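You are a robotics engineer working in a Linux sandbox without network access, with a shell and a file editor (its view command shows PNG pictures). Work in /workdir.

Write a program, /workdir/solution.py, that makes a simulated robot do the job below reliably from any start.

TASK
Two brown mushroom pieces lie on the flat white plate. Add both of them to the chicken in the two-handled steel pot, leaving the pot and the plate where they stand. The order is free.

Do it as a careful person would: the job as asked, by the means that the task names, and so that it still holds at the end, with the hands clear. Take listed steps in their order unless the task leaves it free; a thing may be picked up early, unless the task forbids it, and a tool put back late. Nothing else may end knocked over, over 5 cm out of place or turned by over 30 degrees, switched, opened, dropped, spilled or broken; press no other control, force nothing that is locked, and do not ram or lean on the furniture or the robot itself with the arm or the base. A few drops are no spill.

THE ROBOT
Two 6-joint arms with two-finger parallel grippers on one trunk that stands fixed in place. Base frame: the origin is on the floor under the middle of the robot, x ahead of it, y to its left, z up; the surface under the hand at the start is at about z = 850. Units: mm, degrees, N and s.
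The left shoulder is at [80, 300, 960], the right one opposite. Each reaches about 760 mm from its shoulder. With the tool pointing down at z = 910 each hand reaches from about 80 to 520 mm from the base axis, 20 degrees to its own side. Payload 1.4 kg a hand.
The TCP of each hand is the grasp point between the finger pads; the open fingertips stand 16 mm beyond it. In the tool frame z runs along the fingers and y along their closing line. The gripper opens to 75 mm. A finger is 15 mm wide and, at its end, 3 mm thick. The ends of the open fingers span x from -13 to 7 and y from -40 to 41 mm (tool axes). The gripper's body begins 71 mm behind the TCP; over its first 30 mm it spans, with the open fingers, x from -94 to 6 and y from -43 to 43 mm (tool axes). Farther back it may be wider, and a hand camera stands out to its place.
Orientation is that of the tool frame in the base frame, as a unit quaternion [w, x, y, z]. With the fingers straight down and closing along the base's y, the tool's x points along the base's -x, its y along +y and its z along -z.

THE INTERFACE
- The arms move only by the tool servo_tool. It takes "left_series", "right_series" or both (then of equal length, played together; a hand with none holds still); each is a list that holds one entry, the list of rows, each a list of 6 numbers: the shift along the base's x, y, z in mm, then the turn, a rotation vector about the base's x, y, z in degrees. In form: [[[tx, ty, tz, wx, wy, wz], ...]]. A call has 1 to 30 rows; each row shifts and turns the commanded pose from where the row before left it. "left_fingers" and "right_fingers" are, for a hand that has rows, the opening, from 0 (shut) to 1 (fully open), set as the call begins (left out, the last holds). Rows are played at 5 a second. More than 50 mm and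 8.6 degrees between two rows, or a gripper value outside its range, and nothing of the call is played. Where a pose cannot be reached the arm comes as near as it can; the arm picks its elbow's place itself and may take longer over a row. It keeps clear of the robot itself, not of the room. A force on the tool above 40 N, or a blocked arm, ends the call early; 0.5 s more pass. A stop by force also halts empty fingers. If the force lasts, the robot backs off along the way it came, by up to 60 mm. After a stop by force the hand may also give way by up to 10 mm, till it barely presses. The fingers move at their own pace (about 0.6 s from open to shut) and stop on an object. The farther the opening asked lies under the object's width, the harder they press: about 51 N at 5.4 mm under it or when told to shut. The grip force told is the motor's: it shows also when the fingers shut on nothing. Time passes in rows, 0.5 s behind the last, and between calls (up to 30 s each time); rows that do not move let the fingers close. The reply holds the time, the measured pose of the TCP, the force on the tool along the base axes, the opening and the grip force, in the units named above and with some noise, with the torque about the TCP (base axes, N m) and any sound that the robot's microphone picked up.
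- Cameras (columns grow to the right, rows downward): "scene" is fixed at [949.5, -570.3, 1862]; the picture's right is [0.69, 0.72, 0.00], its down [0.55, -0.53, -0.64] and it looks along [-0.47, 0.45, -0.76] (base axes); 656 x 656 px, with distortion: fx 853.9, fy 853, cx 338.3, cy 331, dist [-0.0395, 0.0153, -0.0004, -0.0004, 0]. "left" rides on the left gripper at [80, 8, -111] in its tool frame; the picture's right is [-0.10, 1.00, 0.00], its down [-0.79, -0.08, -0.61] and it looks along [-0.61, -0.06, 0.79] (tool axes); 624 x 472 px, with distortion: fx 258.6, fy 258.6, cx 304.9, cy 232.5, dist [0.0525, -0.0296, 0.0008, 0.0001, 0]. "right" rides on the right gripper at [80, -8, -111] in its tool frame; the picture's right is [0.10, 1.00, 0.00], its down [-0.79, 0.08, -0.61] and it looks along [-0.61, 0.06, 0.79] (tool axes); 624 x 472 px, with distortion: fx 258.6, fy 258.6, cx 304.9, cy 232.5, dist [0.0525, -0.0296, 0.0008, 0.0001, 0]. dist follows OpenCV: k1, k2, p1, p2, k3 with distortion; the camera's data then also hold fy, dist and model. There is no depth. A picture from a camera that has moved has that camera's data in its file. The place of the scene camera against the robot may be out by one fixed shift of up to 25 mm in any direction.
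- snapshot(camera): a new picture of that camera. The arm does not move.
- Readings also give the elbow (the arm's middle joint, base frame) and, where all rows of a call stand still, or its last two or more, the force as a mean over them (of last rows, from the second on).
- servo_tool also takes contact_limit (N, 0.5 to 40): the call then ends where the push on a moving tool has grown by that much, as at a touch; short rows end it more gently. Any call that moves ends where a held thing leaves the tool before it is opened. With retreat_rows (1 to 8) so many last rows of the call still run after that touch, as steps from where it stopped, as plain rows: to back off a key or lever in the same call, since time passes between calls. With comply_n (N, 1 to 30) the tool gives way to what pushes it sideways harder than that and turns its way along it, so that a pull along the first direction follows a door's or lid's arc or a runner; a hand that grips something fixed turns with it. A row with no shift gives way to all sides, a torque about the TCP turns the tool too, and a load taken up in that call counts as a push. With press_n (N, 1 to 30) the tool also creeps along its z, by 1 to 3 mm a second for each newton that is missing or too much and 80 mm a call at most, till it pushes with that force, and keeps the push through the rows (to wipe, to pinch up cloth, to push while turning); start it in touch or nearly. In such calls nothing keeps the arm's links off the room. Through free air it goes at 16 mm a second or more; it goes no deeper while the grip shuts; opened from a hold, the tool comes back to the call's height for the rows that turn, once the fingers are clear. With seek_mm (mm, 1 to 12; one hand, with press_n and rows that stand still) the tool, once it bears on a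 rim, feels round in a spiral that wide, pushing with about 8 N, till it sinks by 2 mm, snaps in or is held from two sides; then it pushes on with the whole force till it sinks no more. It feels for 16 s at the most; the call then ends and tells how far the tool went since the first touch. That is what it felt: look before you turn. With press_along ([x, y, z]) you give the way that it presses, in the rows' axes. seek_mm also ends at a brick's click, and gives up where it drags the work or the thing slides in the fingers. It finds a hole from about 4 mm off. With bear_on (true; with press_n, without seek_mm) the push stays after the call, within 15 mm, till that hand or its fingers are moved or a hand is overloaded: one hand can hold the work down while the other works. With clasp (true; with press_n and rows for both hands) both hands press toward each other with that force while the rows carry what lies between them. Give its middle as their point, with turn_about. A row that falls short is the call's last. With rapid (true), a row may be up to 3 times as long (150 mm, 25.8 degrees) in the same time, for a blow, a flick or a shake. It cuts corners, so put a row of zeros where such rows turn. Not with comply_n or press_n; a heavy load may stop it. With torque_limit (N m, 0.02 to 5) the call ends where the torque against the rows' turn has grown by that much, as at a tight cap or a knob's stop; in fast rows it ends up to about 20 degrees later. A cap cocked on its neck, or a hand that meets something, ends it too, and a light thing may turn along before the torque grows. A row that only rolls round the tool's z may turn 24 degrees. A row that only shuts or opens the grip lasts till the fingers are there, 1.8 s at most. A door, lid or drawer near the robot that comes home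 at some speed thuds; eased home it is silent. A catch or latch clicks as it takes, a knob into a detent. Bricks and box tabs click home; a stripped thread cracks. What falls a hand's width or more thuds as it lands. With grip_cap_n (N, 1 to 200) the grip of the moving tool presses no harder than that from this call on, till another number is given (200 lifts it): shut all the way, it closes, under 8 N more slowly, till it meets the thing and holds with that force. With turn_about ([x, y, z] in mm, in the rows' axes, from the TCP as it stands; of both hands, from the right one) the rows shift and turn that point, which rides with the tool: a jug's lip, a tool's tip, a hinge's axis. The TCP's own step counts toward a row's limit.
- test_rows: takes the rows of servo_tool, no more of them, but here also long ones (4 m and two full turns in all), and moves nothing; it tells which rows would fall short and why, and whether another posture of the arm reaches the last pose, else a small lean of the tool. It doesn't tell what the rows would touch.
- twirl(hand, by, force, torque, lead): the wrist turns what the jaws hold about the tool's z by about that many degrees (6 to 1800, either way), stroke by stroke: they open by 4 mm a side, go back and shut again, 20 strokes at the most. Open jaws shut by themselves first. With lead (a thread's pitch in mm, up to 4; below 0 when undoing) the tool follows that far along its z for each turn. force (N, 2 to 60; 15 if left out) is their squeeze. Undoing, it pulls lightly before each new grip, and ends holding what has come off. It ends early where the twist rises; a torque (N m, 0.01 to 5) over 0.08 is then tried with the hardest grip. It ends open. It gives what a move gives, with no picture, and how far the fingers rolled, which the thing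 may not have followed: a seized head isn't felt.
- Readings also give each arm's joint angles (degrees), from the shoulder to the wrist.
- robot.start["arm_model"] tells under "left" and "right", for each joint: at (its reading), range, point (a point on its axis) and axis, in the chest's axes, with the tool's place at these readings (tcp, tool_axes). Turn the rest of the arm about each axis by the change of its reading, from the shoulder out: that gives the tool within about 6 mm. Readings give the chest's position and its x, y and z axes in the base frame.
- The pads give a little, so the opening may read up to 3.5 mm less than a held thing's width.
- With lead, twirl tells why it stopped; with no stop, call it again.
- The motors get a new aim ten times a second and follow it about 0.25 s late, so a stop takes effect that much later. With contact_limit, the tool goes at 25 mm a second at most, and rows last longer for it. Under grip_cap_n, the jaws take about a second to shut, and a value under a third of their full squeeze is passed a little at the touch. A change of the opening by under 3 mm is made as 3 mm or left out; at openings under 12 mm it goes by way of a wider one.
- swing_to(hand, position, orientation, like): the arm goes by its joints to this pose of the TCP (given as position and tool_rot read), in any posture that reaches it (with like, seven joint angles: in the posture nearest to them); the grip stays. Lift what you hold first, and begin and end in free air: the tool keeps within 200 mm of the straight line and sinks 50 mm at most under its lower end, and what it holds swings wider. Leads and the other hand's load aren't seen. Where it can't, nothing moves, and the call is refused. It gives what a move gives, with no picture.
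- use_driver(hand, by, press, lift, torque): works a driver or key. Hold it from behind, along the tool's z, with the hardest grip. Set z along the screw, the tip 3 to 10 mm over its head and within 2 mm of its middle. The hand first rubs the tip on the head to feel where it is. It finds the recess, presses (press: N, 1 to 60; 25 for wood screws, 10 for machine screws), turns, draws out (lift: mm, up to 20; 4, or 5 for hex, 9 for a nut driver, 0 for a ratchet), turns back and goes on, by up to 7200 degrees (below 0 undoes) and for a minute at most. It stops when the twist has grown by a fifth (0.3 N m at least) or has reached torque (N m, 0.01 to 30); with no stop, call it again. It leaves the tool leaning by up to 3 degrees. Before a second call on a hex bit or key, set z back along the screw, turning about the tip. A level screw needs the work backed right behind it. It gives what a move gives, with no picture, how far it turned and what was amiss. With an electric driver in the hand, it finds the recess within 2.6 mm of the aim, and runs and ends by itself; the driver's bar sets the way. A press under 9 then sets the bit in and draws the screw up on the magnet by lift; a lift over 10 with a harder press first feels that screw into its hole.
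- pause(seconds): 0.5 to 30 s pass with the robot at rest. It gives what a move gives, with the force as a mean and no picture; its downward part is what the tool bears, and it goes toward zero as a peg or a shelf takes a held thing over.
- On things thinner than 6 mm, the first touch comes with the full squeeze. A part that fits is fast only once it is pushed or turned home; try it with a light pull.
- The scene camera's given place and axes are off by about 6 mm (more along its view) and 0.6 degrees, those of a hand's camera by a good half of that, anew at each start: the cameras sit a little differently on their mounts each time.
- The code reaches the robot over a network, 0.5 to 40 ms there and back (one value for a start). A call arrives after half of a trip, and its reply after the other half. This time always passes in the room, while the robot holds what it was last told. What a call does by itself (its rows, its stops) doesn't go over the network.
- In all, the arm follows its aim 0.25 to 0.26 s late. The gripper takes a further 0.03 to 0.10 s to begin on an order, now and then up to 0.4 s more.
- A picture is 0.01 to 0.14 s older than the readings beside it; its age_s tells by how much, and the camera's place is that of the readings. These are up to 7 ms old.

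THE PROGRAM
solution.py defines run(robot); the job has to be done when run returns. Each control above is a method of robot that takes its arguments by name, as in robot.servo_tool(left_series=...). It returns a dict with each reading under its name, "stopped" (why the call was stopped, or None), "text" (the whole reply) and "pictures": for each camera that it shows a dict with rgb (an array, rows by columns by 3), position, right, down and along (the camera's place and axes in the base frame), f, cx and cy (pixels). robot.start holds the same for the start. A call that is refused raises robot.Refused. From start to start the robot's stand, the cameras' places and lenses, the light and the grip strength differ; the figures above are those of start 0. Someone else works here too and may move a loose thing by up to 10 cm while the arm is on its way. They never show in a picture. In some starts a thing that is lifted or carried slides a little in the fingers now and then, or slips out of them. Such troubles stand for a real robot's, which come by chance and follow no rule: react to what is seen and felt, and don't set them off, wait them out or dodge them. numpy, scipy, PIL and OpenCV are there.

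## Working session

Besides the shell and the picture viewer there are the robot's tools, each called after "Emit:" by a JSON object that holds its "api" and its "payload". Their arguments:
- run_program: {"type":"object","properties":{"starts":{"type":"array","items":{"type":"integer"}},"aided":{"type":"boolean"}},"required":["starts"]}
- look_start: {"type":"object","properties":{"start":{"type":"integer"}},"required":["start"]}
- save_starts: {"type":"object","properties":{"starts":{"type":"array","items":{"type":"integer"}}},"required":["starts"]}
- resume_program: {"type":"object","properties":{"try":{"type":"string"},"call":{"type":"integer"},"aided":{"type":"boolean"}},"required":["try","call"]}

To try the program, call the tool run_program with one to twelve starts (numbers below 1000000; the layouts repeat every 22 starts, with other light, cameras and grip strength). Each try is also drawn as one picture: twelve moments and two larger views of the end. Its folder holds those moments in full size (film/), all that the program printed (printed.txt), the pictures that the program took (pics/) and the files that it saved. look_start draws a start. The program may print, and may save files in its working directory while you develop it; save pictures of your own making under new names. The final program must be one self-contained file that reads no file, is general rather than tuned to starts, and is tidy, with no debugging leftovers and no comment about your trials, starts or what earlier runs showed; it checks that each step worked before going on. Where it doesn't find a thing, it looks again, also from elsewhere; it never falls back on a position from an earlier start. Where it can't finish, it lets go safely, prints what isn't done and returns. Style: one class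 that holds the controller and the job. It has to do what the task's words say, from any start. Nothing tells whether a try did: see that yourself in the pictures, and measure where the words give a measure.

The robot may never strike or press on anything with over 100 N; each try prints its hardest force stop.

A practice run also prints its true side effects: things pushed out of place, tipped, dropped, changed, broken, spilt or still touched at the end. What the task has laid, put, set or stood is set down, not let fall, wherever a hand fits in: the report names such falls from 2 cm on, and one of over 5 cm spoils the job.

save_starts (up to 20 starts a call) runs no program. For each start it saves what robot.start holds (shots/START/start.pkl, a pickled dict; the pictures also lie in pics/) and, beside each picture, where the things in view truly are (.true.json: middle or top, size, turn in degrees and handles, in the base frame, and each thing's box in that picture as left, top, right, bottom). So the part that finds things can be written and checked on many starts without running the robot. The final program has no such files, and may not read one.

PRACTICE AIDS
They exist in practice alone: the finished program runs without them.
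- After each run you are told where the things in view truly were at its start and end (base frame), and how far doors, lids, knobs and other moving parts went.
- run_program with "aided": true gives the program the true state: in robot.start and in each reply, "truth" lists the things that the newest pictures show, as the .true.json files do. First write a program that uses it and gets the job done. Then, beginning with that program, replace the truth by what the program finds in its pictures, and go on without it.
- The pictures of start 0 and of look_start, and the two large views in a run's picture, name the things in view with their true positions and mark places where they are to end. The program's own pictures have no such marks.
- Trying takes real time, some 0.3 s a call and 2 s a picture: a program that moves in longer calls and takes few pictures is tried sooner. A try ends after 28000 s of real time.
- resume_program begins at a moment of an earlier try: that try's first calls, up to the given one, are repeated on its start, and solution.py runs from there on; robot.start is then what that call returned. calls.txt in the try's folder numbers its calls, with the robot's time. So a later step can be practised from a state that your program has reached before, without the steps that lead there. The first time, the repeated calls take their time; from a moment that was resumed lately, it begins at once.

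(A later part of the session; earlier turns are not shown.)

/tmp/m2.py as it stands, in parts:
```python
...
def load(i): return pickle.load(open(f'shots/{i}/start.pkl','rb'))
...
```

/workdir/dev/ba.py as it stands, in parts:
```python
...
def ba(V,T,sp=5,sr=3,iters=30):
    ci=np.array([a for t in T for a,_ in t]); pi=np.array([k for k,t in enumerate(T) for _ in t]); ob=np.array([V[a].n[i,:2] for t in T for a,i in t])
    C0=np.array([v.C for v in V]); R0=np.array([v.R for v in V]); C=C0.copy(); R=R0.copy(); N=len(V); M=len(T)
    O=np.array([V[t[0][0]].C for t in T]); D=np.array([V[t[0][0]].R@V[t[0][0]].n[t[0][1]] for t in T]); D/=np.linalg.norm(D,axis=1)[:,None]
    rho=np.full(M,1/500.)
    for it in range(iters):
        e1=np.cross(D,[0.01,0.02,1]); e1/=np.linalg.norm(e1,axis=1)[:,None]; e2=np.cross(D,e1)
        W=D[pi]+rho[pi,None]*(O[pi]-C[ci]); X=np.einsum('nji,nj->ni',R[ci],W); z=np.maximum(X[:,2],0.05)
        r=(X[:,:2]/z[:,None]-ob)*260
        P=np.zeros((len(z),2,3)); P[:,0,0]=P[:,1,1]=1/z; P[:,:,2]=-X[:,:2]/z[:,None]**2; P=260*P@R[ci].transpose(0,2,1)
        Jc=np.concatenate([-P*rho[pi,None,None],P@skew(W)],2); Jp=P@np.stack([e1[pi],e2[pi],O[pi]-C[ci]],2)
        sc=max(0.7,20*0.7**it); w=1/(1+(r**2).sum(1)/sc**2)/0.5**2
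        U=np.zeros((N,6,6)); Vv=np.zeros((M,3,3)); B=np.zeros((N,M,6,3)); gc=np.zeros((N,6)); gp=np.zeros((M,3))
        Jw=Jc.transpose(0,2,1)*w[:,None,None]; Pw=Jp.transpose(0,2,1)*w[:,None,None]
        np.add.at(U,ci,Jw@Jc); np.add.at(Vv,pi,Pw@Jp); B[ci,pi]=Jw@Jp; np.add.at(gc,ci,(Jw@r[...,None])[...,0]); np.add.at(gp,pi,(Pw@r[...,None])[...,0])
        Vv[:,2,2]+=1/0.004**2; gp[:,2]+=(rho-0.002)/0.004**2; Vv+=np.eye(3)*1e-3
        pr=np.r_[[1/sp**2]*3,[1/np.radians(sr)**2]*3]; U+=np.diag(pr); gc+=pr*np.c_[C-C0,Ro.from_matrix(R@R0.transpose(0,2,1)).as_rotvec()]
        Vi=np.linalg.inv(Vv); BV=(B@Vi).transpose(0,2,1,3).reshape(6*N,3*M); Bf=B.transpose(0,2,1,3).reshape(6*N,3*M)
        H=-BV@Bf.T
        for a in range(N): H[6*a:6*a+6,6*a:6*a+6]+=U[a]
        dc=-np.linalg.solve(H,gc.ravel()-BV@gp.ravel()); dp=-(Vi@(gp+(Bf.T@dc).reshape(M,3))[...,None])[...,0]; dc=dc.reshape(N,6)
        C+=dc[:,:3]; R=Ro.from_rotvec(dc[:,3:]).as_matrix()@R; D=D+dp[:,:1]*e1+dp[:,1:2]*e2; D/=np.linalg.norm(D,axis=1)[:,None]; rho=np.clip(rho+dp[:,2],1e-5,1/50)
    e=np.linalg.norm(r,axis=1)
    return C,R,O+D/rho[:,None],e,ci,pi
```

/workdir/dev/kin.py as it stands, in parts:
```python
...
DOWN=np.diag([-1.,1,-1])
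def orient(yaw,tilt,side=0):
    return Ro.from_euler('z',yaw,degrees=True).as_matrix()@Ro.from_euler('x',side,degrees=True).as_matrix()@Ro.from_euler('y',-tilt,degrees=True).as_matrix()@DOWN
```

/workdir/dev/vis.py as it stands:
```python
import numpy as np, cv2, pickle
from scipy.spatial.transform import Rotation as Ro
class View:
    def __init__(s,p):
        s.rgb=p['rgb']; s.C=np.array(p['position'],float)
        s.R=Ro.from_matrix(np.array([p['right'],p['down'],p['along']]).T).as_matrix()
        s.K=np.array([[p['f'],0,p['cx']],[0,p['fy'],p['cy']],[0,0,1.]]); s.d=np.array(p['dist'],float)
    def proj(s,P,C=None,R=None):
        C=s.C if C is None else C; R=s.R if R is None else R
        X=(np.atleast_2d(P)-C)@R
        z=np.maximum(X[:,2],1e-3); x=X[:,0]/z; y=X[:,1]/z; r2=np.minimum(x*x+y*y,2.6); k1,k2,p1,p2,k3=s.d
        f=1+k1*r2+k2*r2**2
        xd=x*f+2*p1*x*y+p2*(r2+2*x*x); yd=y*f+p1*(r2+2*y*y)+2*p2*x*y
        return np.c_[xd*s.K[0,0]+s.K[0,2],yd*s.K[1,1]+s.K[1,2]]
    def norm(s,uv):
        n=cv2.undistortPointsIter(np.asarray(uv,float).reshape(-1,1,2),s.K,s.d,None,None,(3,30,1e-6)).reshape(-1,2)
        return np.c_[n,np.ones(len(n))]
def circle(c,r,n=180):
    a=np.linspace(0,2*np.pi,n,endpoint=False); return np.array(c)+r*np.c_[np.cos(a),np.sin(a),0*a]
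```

View /tmp/a.png

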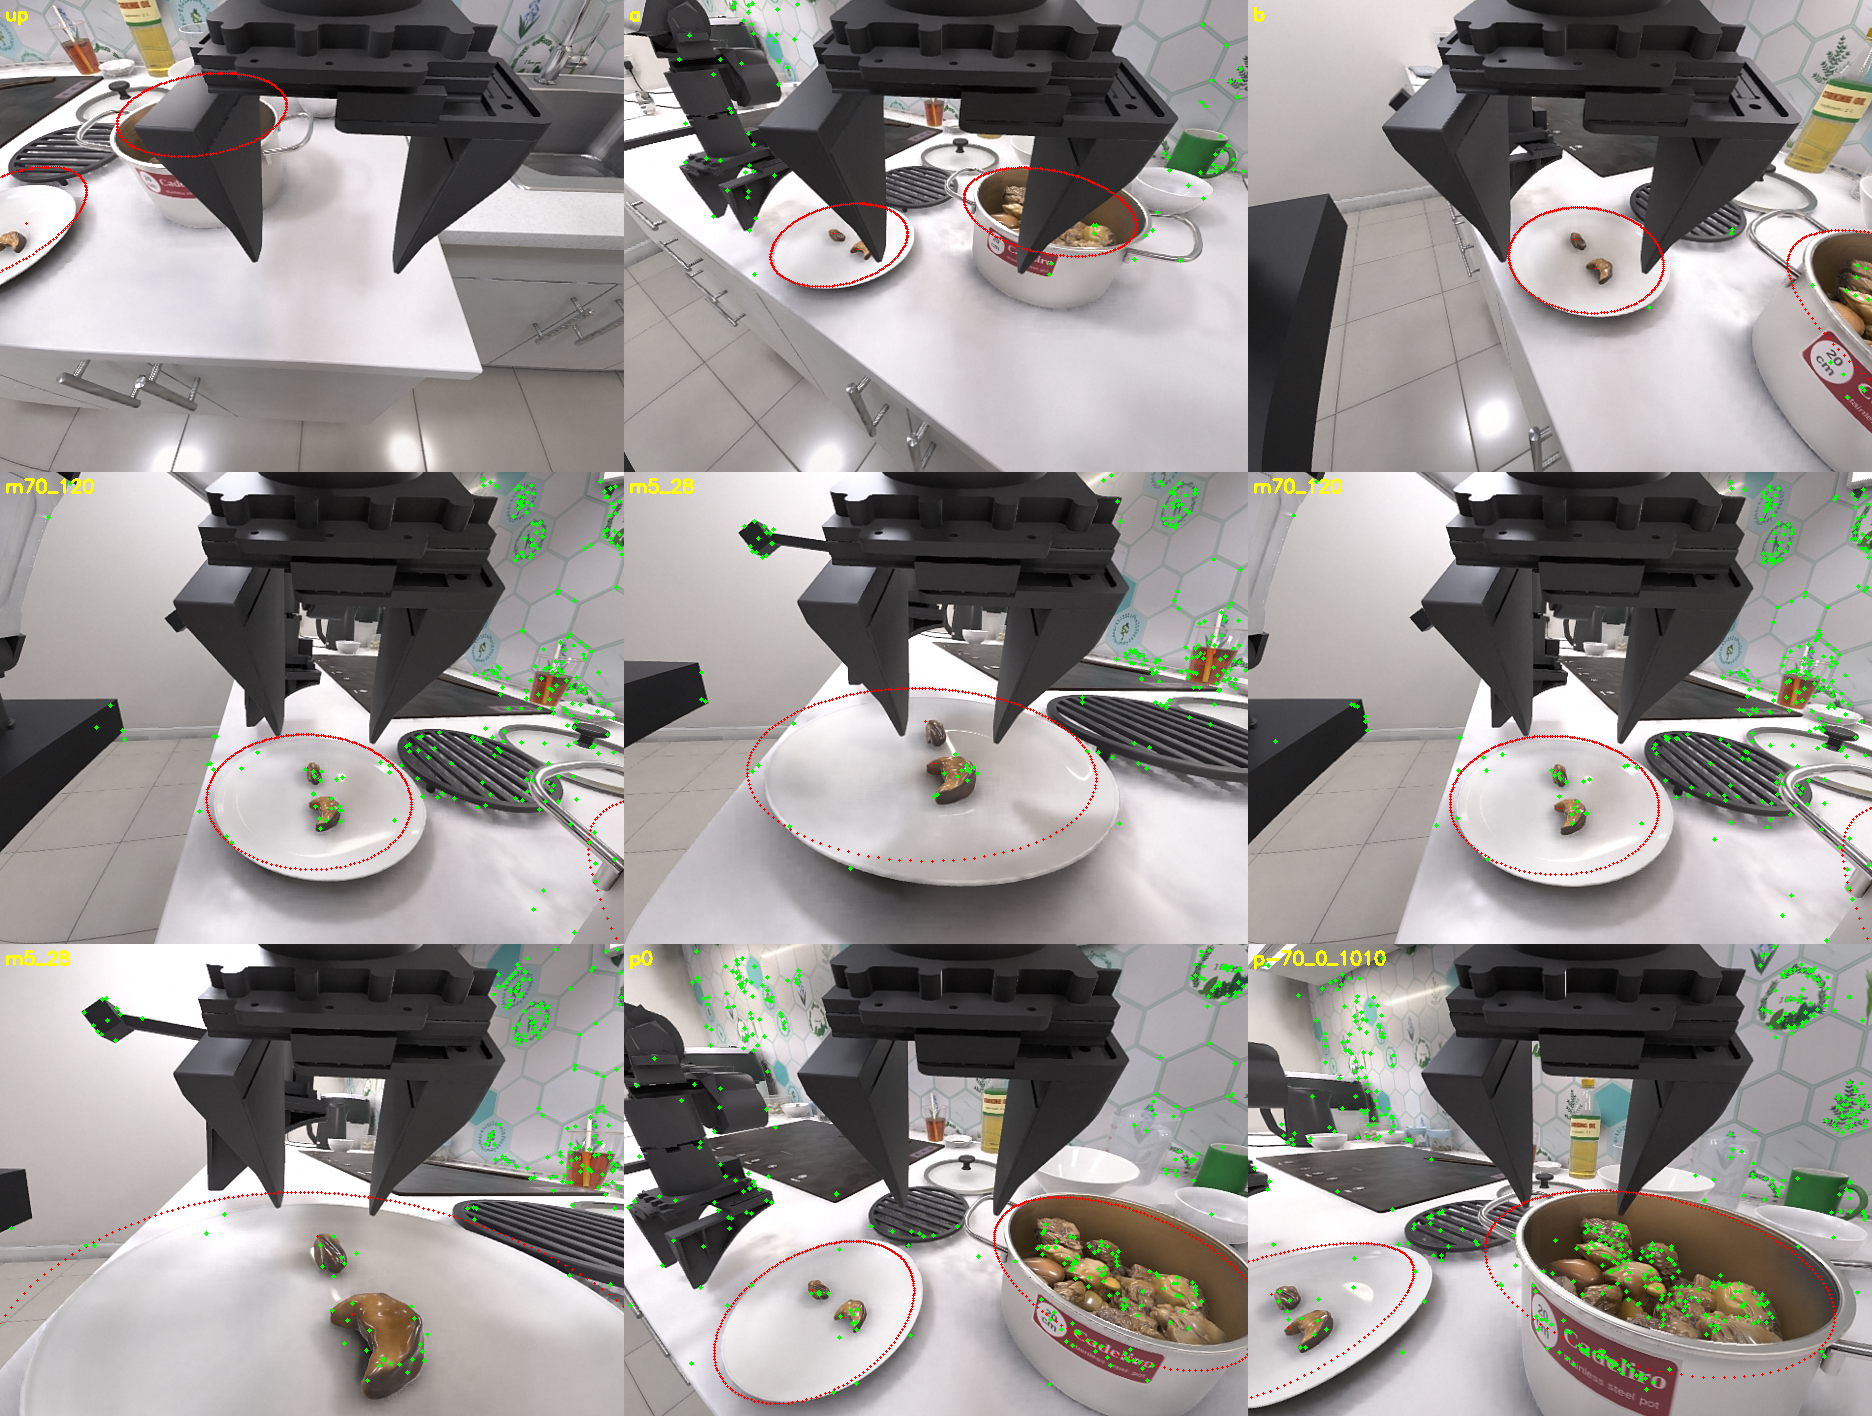

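```bash
cd /workdir; sed -i 's|Vv\[:,2,2\]+=1/0.004\*\*2; gp\[:,2\]+=(rho-0.002)/0.004\*\*2;|Vv[:,2,2]+=1/0.004**2;|' dev/ba.py; python3 /tmp/o.py runs/003_start2
```

```text
1.2661705017089844
2282 2.5703439712524414
3.14007830619812 0.203213134517953
up               624 0 [0. 0. 0.] [0. 0. 0.] [0. 0. 0.]
a                576 89 [1.  0.1 0.4] [ 1.1 -2.3 -2. ] [-2.5 -1.8  1. ]
b                550 20 [-1.5 -3.4 -0.6] [ 1.6 -1.1 -1.4] [-1.8 -1.3  0.8]
m70_120          587 282 [-3.3  0.7  0.1] [ 0.7 -1.  -1.5] [-0.8 -1.8 -0.2]
m40_90           518 230 [-2.2 -1.3 -0.6] [ 0.7 -0.9 -1.7] [-0.7 -1.9 -0.1]
m20_60           426 206 [-3.  -2.2 -1. ] [ 0.6 -0.7 -1.6] [-0.7 -1.8  0. ]
m10_40           440 189 [-2.8 -2.6 -1.1] [ 0.6 -0.7 -1.6] [-0.6 -1.7  0.1]
m5_28            455 181 [-2.8 -2.6 -1.6] [ 0.6 -0.6 -1.6] [-0.6 -1.7  0.1]
m20_60           398 170 [-4.4 -0.4 -1.5] [ 0.5 -0.7 -1.4] [-0.6 -1.5  0. ]
m70_120          612 309 [-3.7  0.7  0.5] [ 0.7 -1.  -1.5] [-0.7 -1.8 -0.2]
m70_120          605 274 [-2.1  1.1  0.2] [ 0.9 -0.6 -1.4] [-0.9 -1.5 -0. ]
m40_90           506 246 [-2.3  0.4 -0.8] [ 0.9 -0.4 -1.3] [-0.9 -1.4  0.1]
m20_60           476 245 [-2.7 -0.4 -1.7] [ 0.9 -0.3 -1.2] [-0.8 -1.3  0.2]
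m10_40           586 267 [-2.6 -0.8 -2.1] [ 0.9 -0.2 -1.2] [-0.8 -1.2  0.3]
m5_28            548 212 [-3.1 -1.5 -2.3] [ 0.9 -0.1 -1.2] [-0.8 -1.2  0.4]
m20_60           542 237 [-4.5  1.1 -2.5] [ 0.8 -0.2 -1. ] [-0.8 -1.   0.3]
m70_120          612 286 [-3.5  3.  -0. ] [ 0.9 -0.5 -1.2] [-0.9 -1.2 -0. ]
p0               985 310 [ 9.2  6.1 -2.2] [ 1.6 -1.4 -1.1] [-2.  -0.7  1.1]
p-130_0_1060     960 521 [5.1 2.  0.8] [ 1.1 -2.  -1.5] [-2.3 -1.4  0.7]
p-130_-40_1060   950 492 [4.6 0.5 2.5] [ 0.9 -2.2 -1.6] [-2.3 -1.6  0.5]
p-100_-40_1040   995 533 [ 5.2 -0.1  2.8] [ 1.  -2.1 -1.5] [-2.3 -1.5  0.4]
p-100_0_1040     1021 559 [ 4.5 -0.   2.2] [ 1.4 -2.  -1.5] [-2.3 -1.4  0.7]
p-70_0_1010      1051 505 [5.  0.6 2.1] [ 1.4 -1.8 -1.3] [-2.2 -1.2  0.6]
p-30_0_990       1081 484 [5.6 0.3 2.9] [ 1.6 -1.8 -1.1] [-2.3 -1.2  0.6]
p-30_0_965       1021 408 [ 5.5 -0.2  2.6] [ 1.6 -1.8 -1.1] [-2.2 -1.2  0.6]
```

View /tmp/a.png

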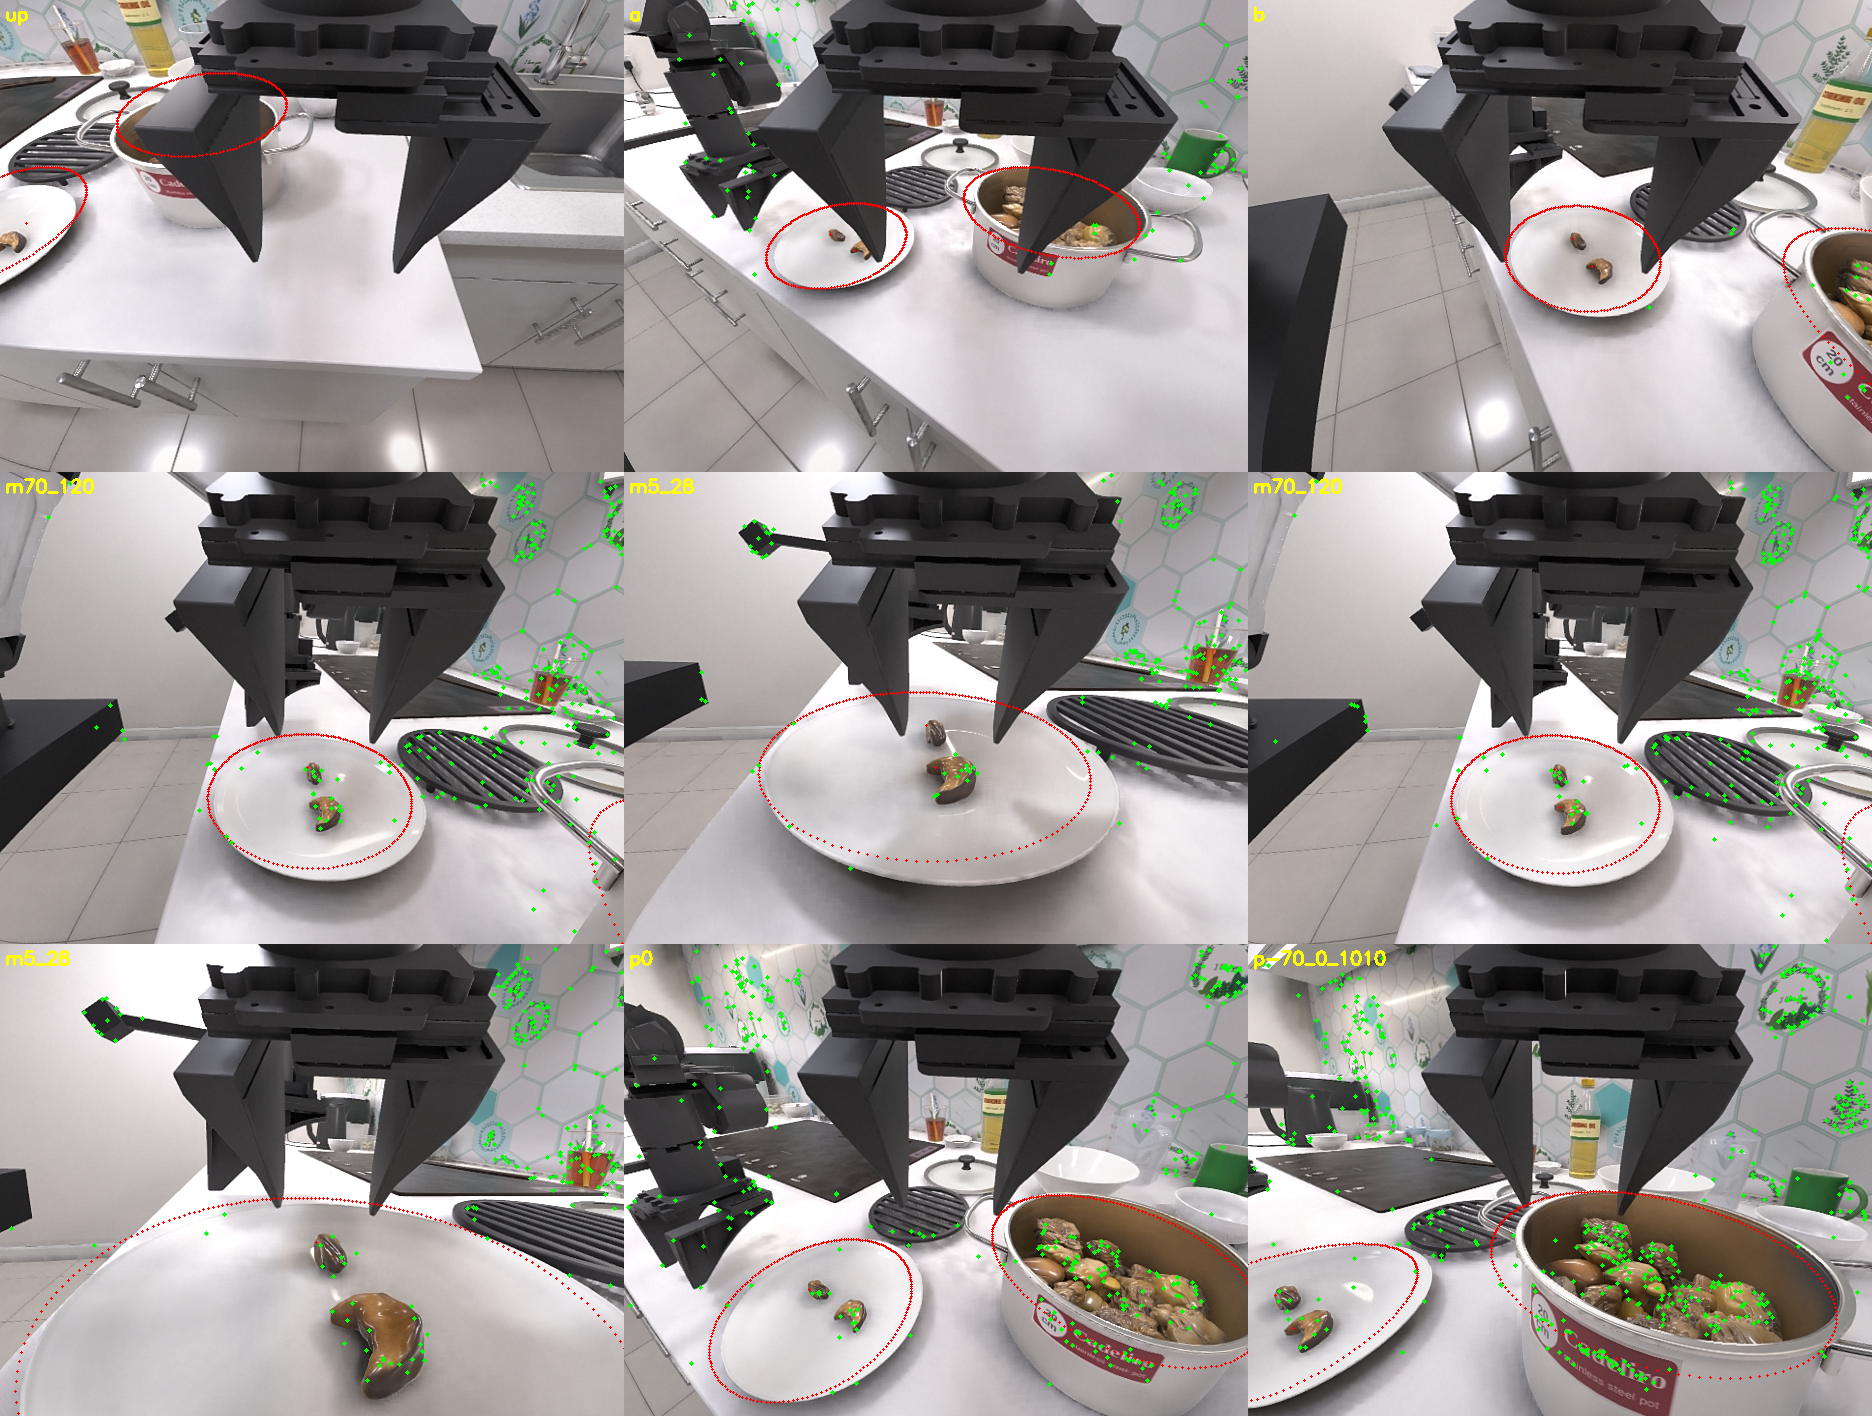

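```bash
cd /workdir; cat > dev/kin2.py <<'E'
import numpy as np, pickle, cv2
from kin import orient,DOWN
def rv(v): return cv2.Rodrigues(np.asarray(v,float))[0]
def lg(R): return cv2.Rodrigues(R)[0].ravel()
class Arm:
    def __init__(s,start,hand):
        m=start['arm_model'][hand]; k=[0,1,3,4,5,6]
        s.at=np.radians(m['at'])[k]; s.rng=np.radians(m['range'])[k]; s.pt=np.array(m['point'])[k]+start['chest position']; s.ax=np.array(m['axis'])[k]
        s.ax/=np.linalg.norm(s.ax,axis=1)[:,None]
        s.tcp=np.array(m['tcp'])+start['chest position']; u,_,vt=np.linalg.svd(np.array(m['tool_axes']).T); s.R=u@vt
    def fk(s,q):
        R=np.eye(3); t=np.zeros(3); P=[];A=[]
        for i in range(6):
            P.append(R@s.pt[i]+t); A.append(R@s.ax[i])
            r=rv(s.ax[i]*(q[i]-s.at[i]))
            t=t+R@(s.pt[i]-r@s.pt[i]); R=R@r
        return R@s.tcp+t,R@s.R,np.array(P),np.array(A)
    def ik(s,p,R,q0=None):
        q=(s.at if q0 is None else q0).copy(); lo=s.rng[:,0]+0.05; lo[2]=0.3
        for it in range(25):
            a,b,P,A=s.fk(q)
            e=np.r_[p-a,200*lg(R@b.T)]
            if np.linalg.norm(e)<0.3: break
            J=np.vstack([np.cross(A,a-P).T,200*A.T])
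            dq=np.linalg.solve(J.T@J+20*np.eye(6),J.T@e)
            dq*=min(1,0.5/np.abs(dq).max())
            q=np.clip(q+dq,lo,s.rng[:,1]-0.05)
        return q,np.linalg.norm(e)
E
cat > /tmp/k.py <<'E'
import sys; sys.path.insert(0,'/workdir/dev')
from kin2 import *
from vis import *
np.set_printoptions(precision=1,suppress=True,linewidth=200)
s=pickle.load(open('/workdir/shots/2/start.pkl','rb'))
a=Arm(s,'right'); v=View(s['pictures']['right'])
q=s['right_tool_rot']; Rt=Ro.from_quat(q[1:]+q[:1]).as_matrix(); c=Rt.T@(v.C-s['right_position']); Rc=Rt.T@v.R
print(c,Rc)
for uv,y in(((237,195),-37.5),((371,206),37.5)):
    s0=pickle.load(open('/workdir/shots/0/start.pkl','rb')); d=Rc@View(s0['pictures']['right']).norm([uv])[0]; print(c+d*(y-c[1])/d[1])
pot=np.array([610,-130,905.]); ring=circle(pot,70,12)
rng=np.random.default_rng(0); res=[]
for k in range(200000):
    R=orient(rng.uniform(-60,120),rng.uniform(0,45),rng.uniform(-30,30)); p=np.array([rng.uniform(450,680),rng.uniform(-300,50),rng.uniform(1000,1150)])
    C=p+R@c; el=np.degrees(np.arctan2(C[2]-905,np.linalg.norm(C[:2]-pot[:2])))
    if el<50: continue
    u=v.proj(ring,C,R@Rc)
    if u[:,1].max()>200 or u[:,1].min()<5 or u[:,0].min()<5 or u[:,0].max()>620: continue
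    W=p+R@[-44,0,-167]
    if np.linalg.norm(W-[60,-300,960])>620: continue
    q,e=a.ik(p,R)
    if e<1: res.append((el,p,C,R,q))
    if len(res)>150: break
res.sort(key=lambda x:-x[0])
for el,p,C,R,q in res[:25]: print(round(el),p,C,(R[:,2]*100).round(),np.degrees(q))
E
time python3 /tmp/k.py
```

```text
[  80.4   -7.4 -110.7] [[ 0.1 -0.8 -0.6]
 [ 1.   0.1  0.1]
 [ 0.  -0.6  0.8]]
[  6.1 -37.5  14.6]
[ 6.4 37.5 14.6]
62 [ 555.2 -114.1 1008.6] [ 520.9 -197.  1112.2] [ 41.   3. -91.] [ 28.   47.9  34.6  74.8  99.8 -67.5]
61 [ 568.6 -169.9 1076. ] [ 561.  -268.7 1170.6] [ 41.  25. -88.] [ 16.9  40.1  33.   78.8  83.2 -93.8]
61 [ 539.2 -138.5 1071.7] [ 511.4 -237.  1162.8] [ 41.  18. -90.] [ 23.3  42.1  28.7  82.7  89.7 -72.4]
59 [ 492.5 -173.2 1103.8] [ 496.8 -267.3 1203.3] [ 33.  22. -92.] [ 19.8  25.6  47.6  83.7  84.4 -94.4]
59 [ 561.2 -158.5 1068.8] [ 538.  -261.5 1156.2] [ 42.  24. -87.] [ 18.9  40.2  33.9  77.2  84.9 -80.1]
59 [ 556.1 -145.  1070.3] [ 516.9 -247.9 1151.7] [ 47.  22. -85.] [ 21.3  37.7  38.8  72.1  88.  -69.9]
59 [ 546.6 -167.9 1091. ] [ 520.1 -270.4 1178. ] [ 42.  23. -88.] [ 18.6  41.6  25.   85.1  85.4 -77.8]
58 [ 558.3 -150.6 1063.4] [ 502.5 -239.4 1151.6] [ 50.   8. -86.] [ 23.2  43.3  30.6  76.6  97.3 -61.5]
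58 [ 532.2 -168.7 1097.6] [ 489.3 -260.5 1189.8] [ 47.  11. -88.] [ 21.8  37.6  31.4  82.6  94.3 -69.5]
58 [ 528.2 -160.9 1102.5] [ 490.2 -260.8 1188.2] [ 48.  19. -86.] [ 21.4  31.   42.1  75.6  89.9 -72.5]
58 [ 563.7 -169.5 1063.1] [ 554.7 -274.  1151.3] [ 42.  30. -86.] [ 16.1  33.4  48.   69.2  80.1 -92.1]
58 [ 530.  -170.5 1084.2] [ 524.3 -274.5 1173.2] [ 39.  30. -87.] [ 17.2  27.3  51.9  72.7  80.3 -91.9]
58 [ 508.7 -152.1 1061.2] [ 499.1 -246.3 1160.2] [ 40.  19. -90.] [ 23.2  23.8  62.1  67.9  88.9 -86.6]
58 [ 556.3 -160.6 1048.3] [ 554.5 -265.1 1136.8] [ 35.  30. -89.] [ 17.1  36.7  44.2  73.9  79.3 -90.8]
58 [ 530.5 -138.7 1106.4] [ 463.9 -230.4 1183.3] [ 54.  12. -83.] [ 25.4  41.2  23.5  82.6  97.2 -53.3]
57 [ 557.7 -183.8 1059.6] [ 568.2 -283.8 1152.7] [ 31.  30. -90.] [  13.8   39.4   36.1   82.1   77.5 -101.2]
57 [ 529.1 -123.3 1037.3] [ 480.1 -203.7 1136.8] [ 50.   0. -87.] [ 29.7  34.9  52.3  66.4 104.2 -63.2]
57 [ 511.5 -172.5 1097.9] [ 491.6 -272.1 1189.9] [ 43.  22. -88.] [ 19.9  25.1  51.7  74.7  86.7 -83.1]
57 [ 549.1 -160.9 1039.1] [ 539.6 -260.2 1133. ] [ 38.  23. -89.] [ 19.   32.5  53.7  67.7  84.5 -87.6]
57 [ 511.4 -132.7 1053.8] [ 481.7 -225.6 1150.1] [ 45.  13. -88.] [ 27.   26.6  60.4  65.3  94.9 -73.2]
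57 [ 521.1 -173.9 1055.7] [ 533.5 -271.6 1150.9] [ 29.  28. -91.] [ 16.8  28.2  55.   75.1  79.5 -99.1]
57 [ 551.6 -174.  1057.9] [ 452.3 -138.4 1145.2] [ 40.  20. -89.] [ 7.4 47.3 23.1 84.3 81.5 59.2]
57 [ 498.9 -181.8 1118.2] [ 471.8 -277.5 1212.4] [ 43.  16. -89.] [ 20.5  28.   41.1  83.8  90.  -77.9]
56 [ 540.3 -119.2 1006.6] [ 500.6 -206.4 1104.5] [ 40.   6. -92.] [ 27.3  42.9  42.9  71.7  97.4 -61.3]
56 [ 551.5 -136.7 1074.7] [ 449.7  -88.5 1152.5] [ 49.  13. -86.] [13.6 40.  33.7 75.7 89.2 69. ]
real	0m23.864s
user	0m23.952s
sys	0m0.036s
```

```bash
cd /workdir; ls . dev runs; cat > solution.py <<'E'
import numpy as np, pickle
from scipy.spatial.transform import Rotation as Ro
DOWN=np.diag([-1.,1,-1])
def E(ax,a): return Ro.from_euler(ax,a,degrees=True).as_matrix()
def orient(yaw,tilt,roll=0): return E('z',yaw)@E('y',-tilt)@E('z',roll)@DOWN
def rot(q): return Ro.from_quat([q[1],q[2],q[3],q[0]]).as_matrix()
def run(robot):
    s=robot.start; log=[]; last=[s]
    def go(p,R,**kw):
        r=last[0]
        p=np.array(p,float); d=p-r['right_position']; w=Ro.from_matrix(R@rot(r['right_tool_rot']).T).as_rotvec(degrees=True)
        n=int(max(2,np.ceil(np.linalg.norm(d)/25),np.ceil(np.linalg.norm(w)/6)))
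        rows=[list(np.r_[d,w]/n)]*n+[[0]*6]*2
        r=robot.servo_tool(right_series=[rows],**kw); last[0]=r
        e=Ro.from_matrix(rot(r['right_tool_rot'])@R.T).as_rotvec(degrees=True)
        print(r['time'],'to',p.round(),'err',np.round(r['right_position']-p,1),np.round(e,1),'F',r['right_force'],r['stopped'],r['right_joint angles'])
        return r
    def snap(tag,cam='right'):
        r=robot.snapshot(camera=cam); log.append((tag,last[0],None,r)); return r
    T=s['truth']
    ms=sorted([np.array(t['centre']) for t in T if t['name'].startswith('mush')],key=lambda c:c[1])
    pot=ms[0]+[142,-220,0]; pot[2]=0
    r=robot.servo_tool(left_series=[[[-10,10,20,0,0,0]]*6+[[-5,15,0,0,0,0]]*4]); last[0]=r
    go([390,-300,1020],orient(0,8),right_fingers=0.2)
    az=np.degrees(np.arctan2(pot[1]+300,pot[0]-60)); u=np.array([np.cos(np.radians(az)),np.sin(np.radians(az)),0]); v=np.array([-u[1],u[0],0])
    for back,side,z,tilt,roll in((170,0,1060,24,0),(110,0,1060,27,25),(80,-15,1060,29,50),(70,-15,1060,29,75),(110,-15,1060,29,50),(100,10,1060,29,0),(80,15,1060,29,-40),(110,30,1060,29,-10)):
        go(pot-u*back+v*side+[0,0,z],orient(az,tilt,roll)); snap(f'p{back}_{side}_{roll}')
    snap('sc','scene')
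    go([440,-40,1020],orient(50,25),right_fingers=0.65); snap('mid')
    for m,yaw,tilt in((ms[0],75,30),(ms[1],72,39)):
        R=orient(yaw,tilt); w=np.array([np.cos(np.radians(yaw)),np.sin(np.radians(yaw)),0])
        for back,h in((60,110),(30,70),(10,40),(5,28)):
            go(m-w*back+[0,0,h],R); snap(f'm{back}_{h}')
        go(m-w*60+[0,0,110],R)
    go(pot-u*110+v*40+[0,0,1020],orient(az+15,33)); snap('c0')
    go(pot-u*40+[0,0,1005],orient(az,36)); snap('c1')
    go(pot-u*30+[0,0,975],orient(az,36)); snap('c2')
    go(pot-u*60+[0,0,1020],orient(az,36))
    pickle.dump((s,log),open('log.pkl','wb'))
E
```

```text
.:
dev
pics
runs
shots
solution.py
start0

dev:
ba.py
kin.py
kin2.py
mont.py
vis.py

runs:
003_start2
```

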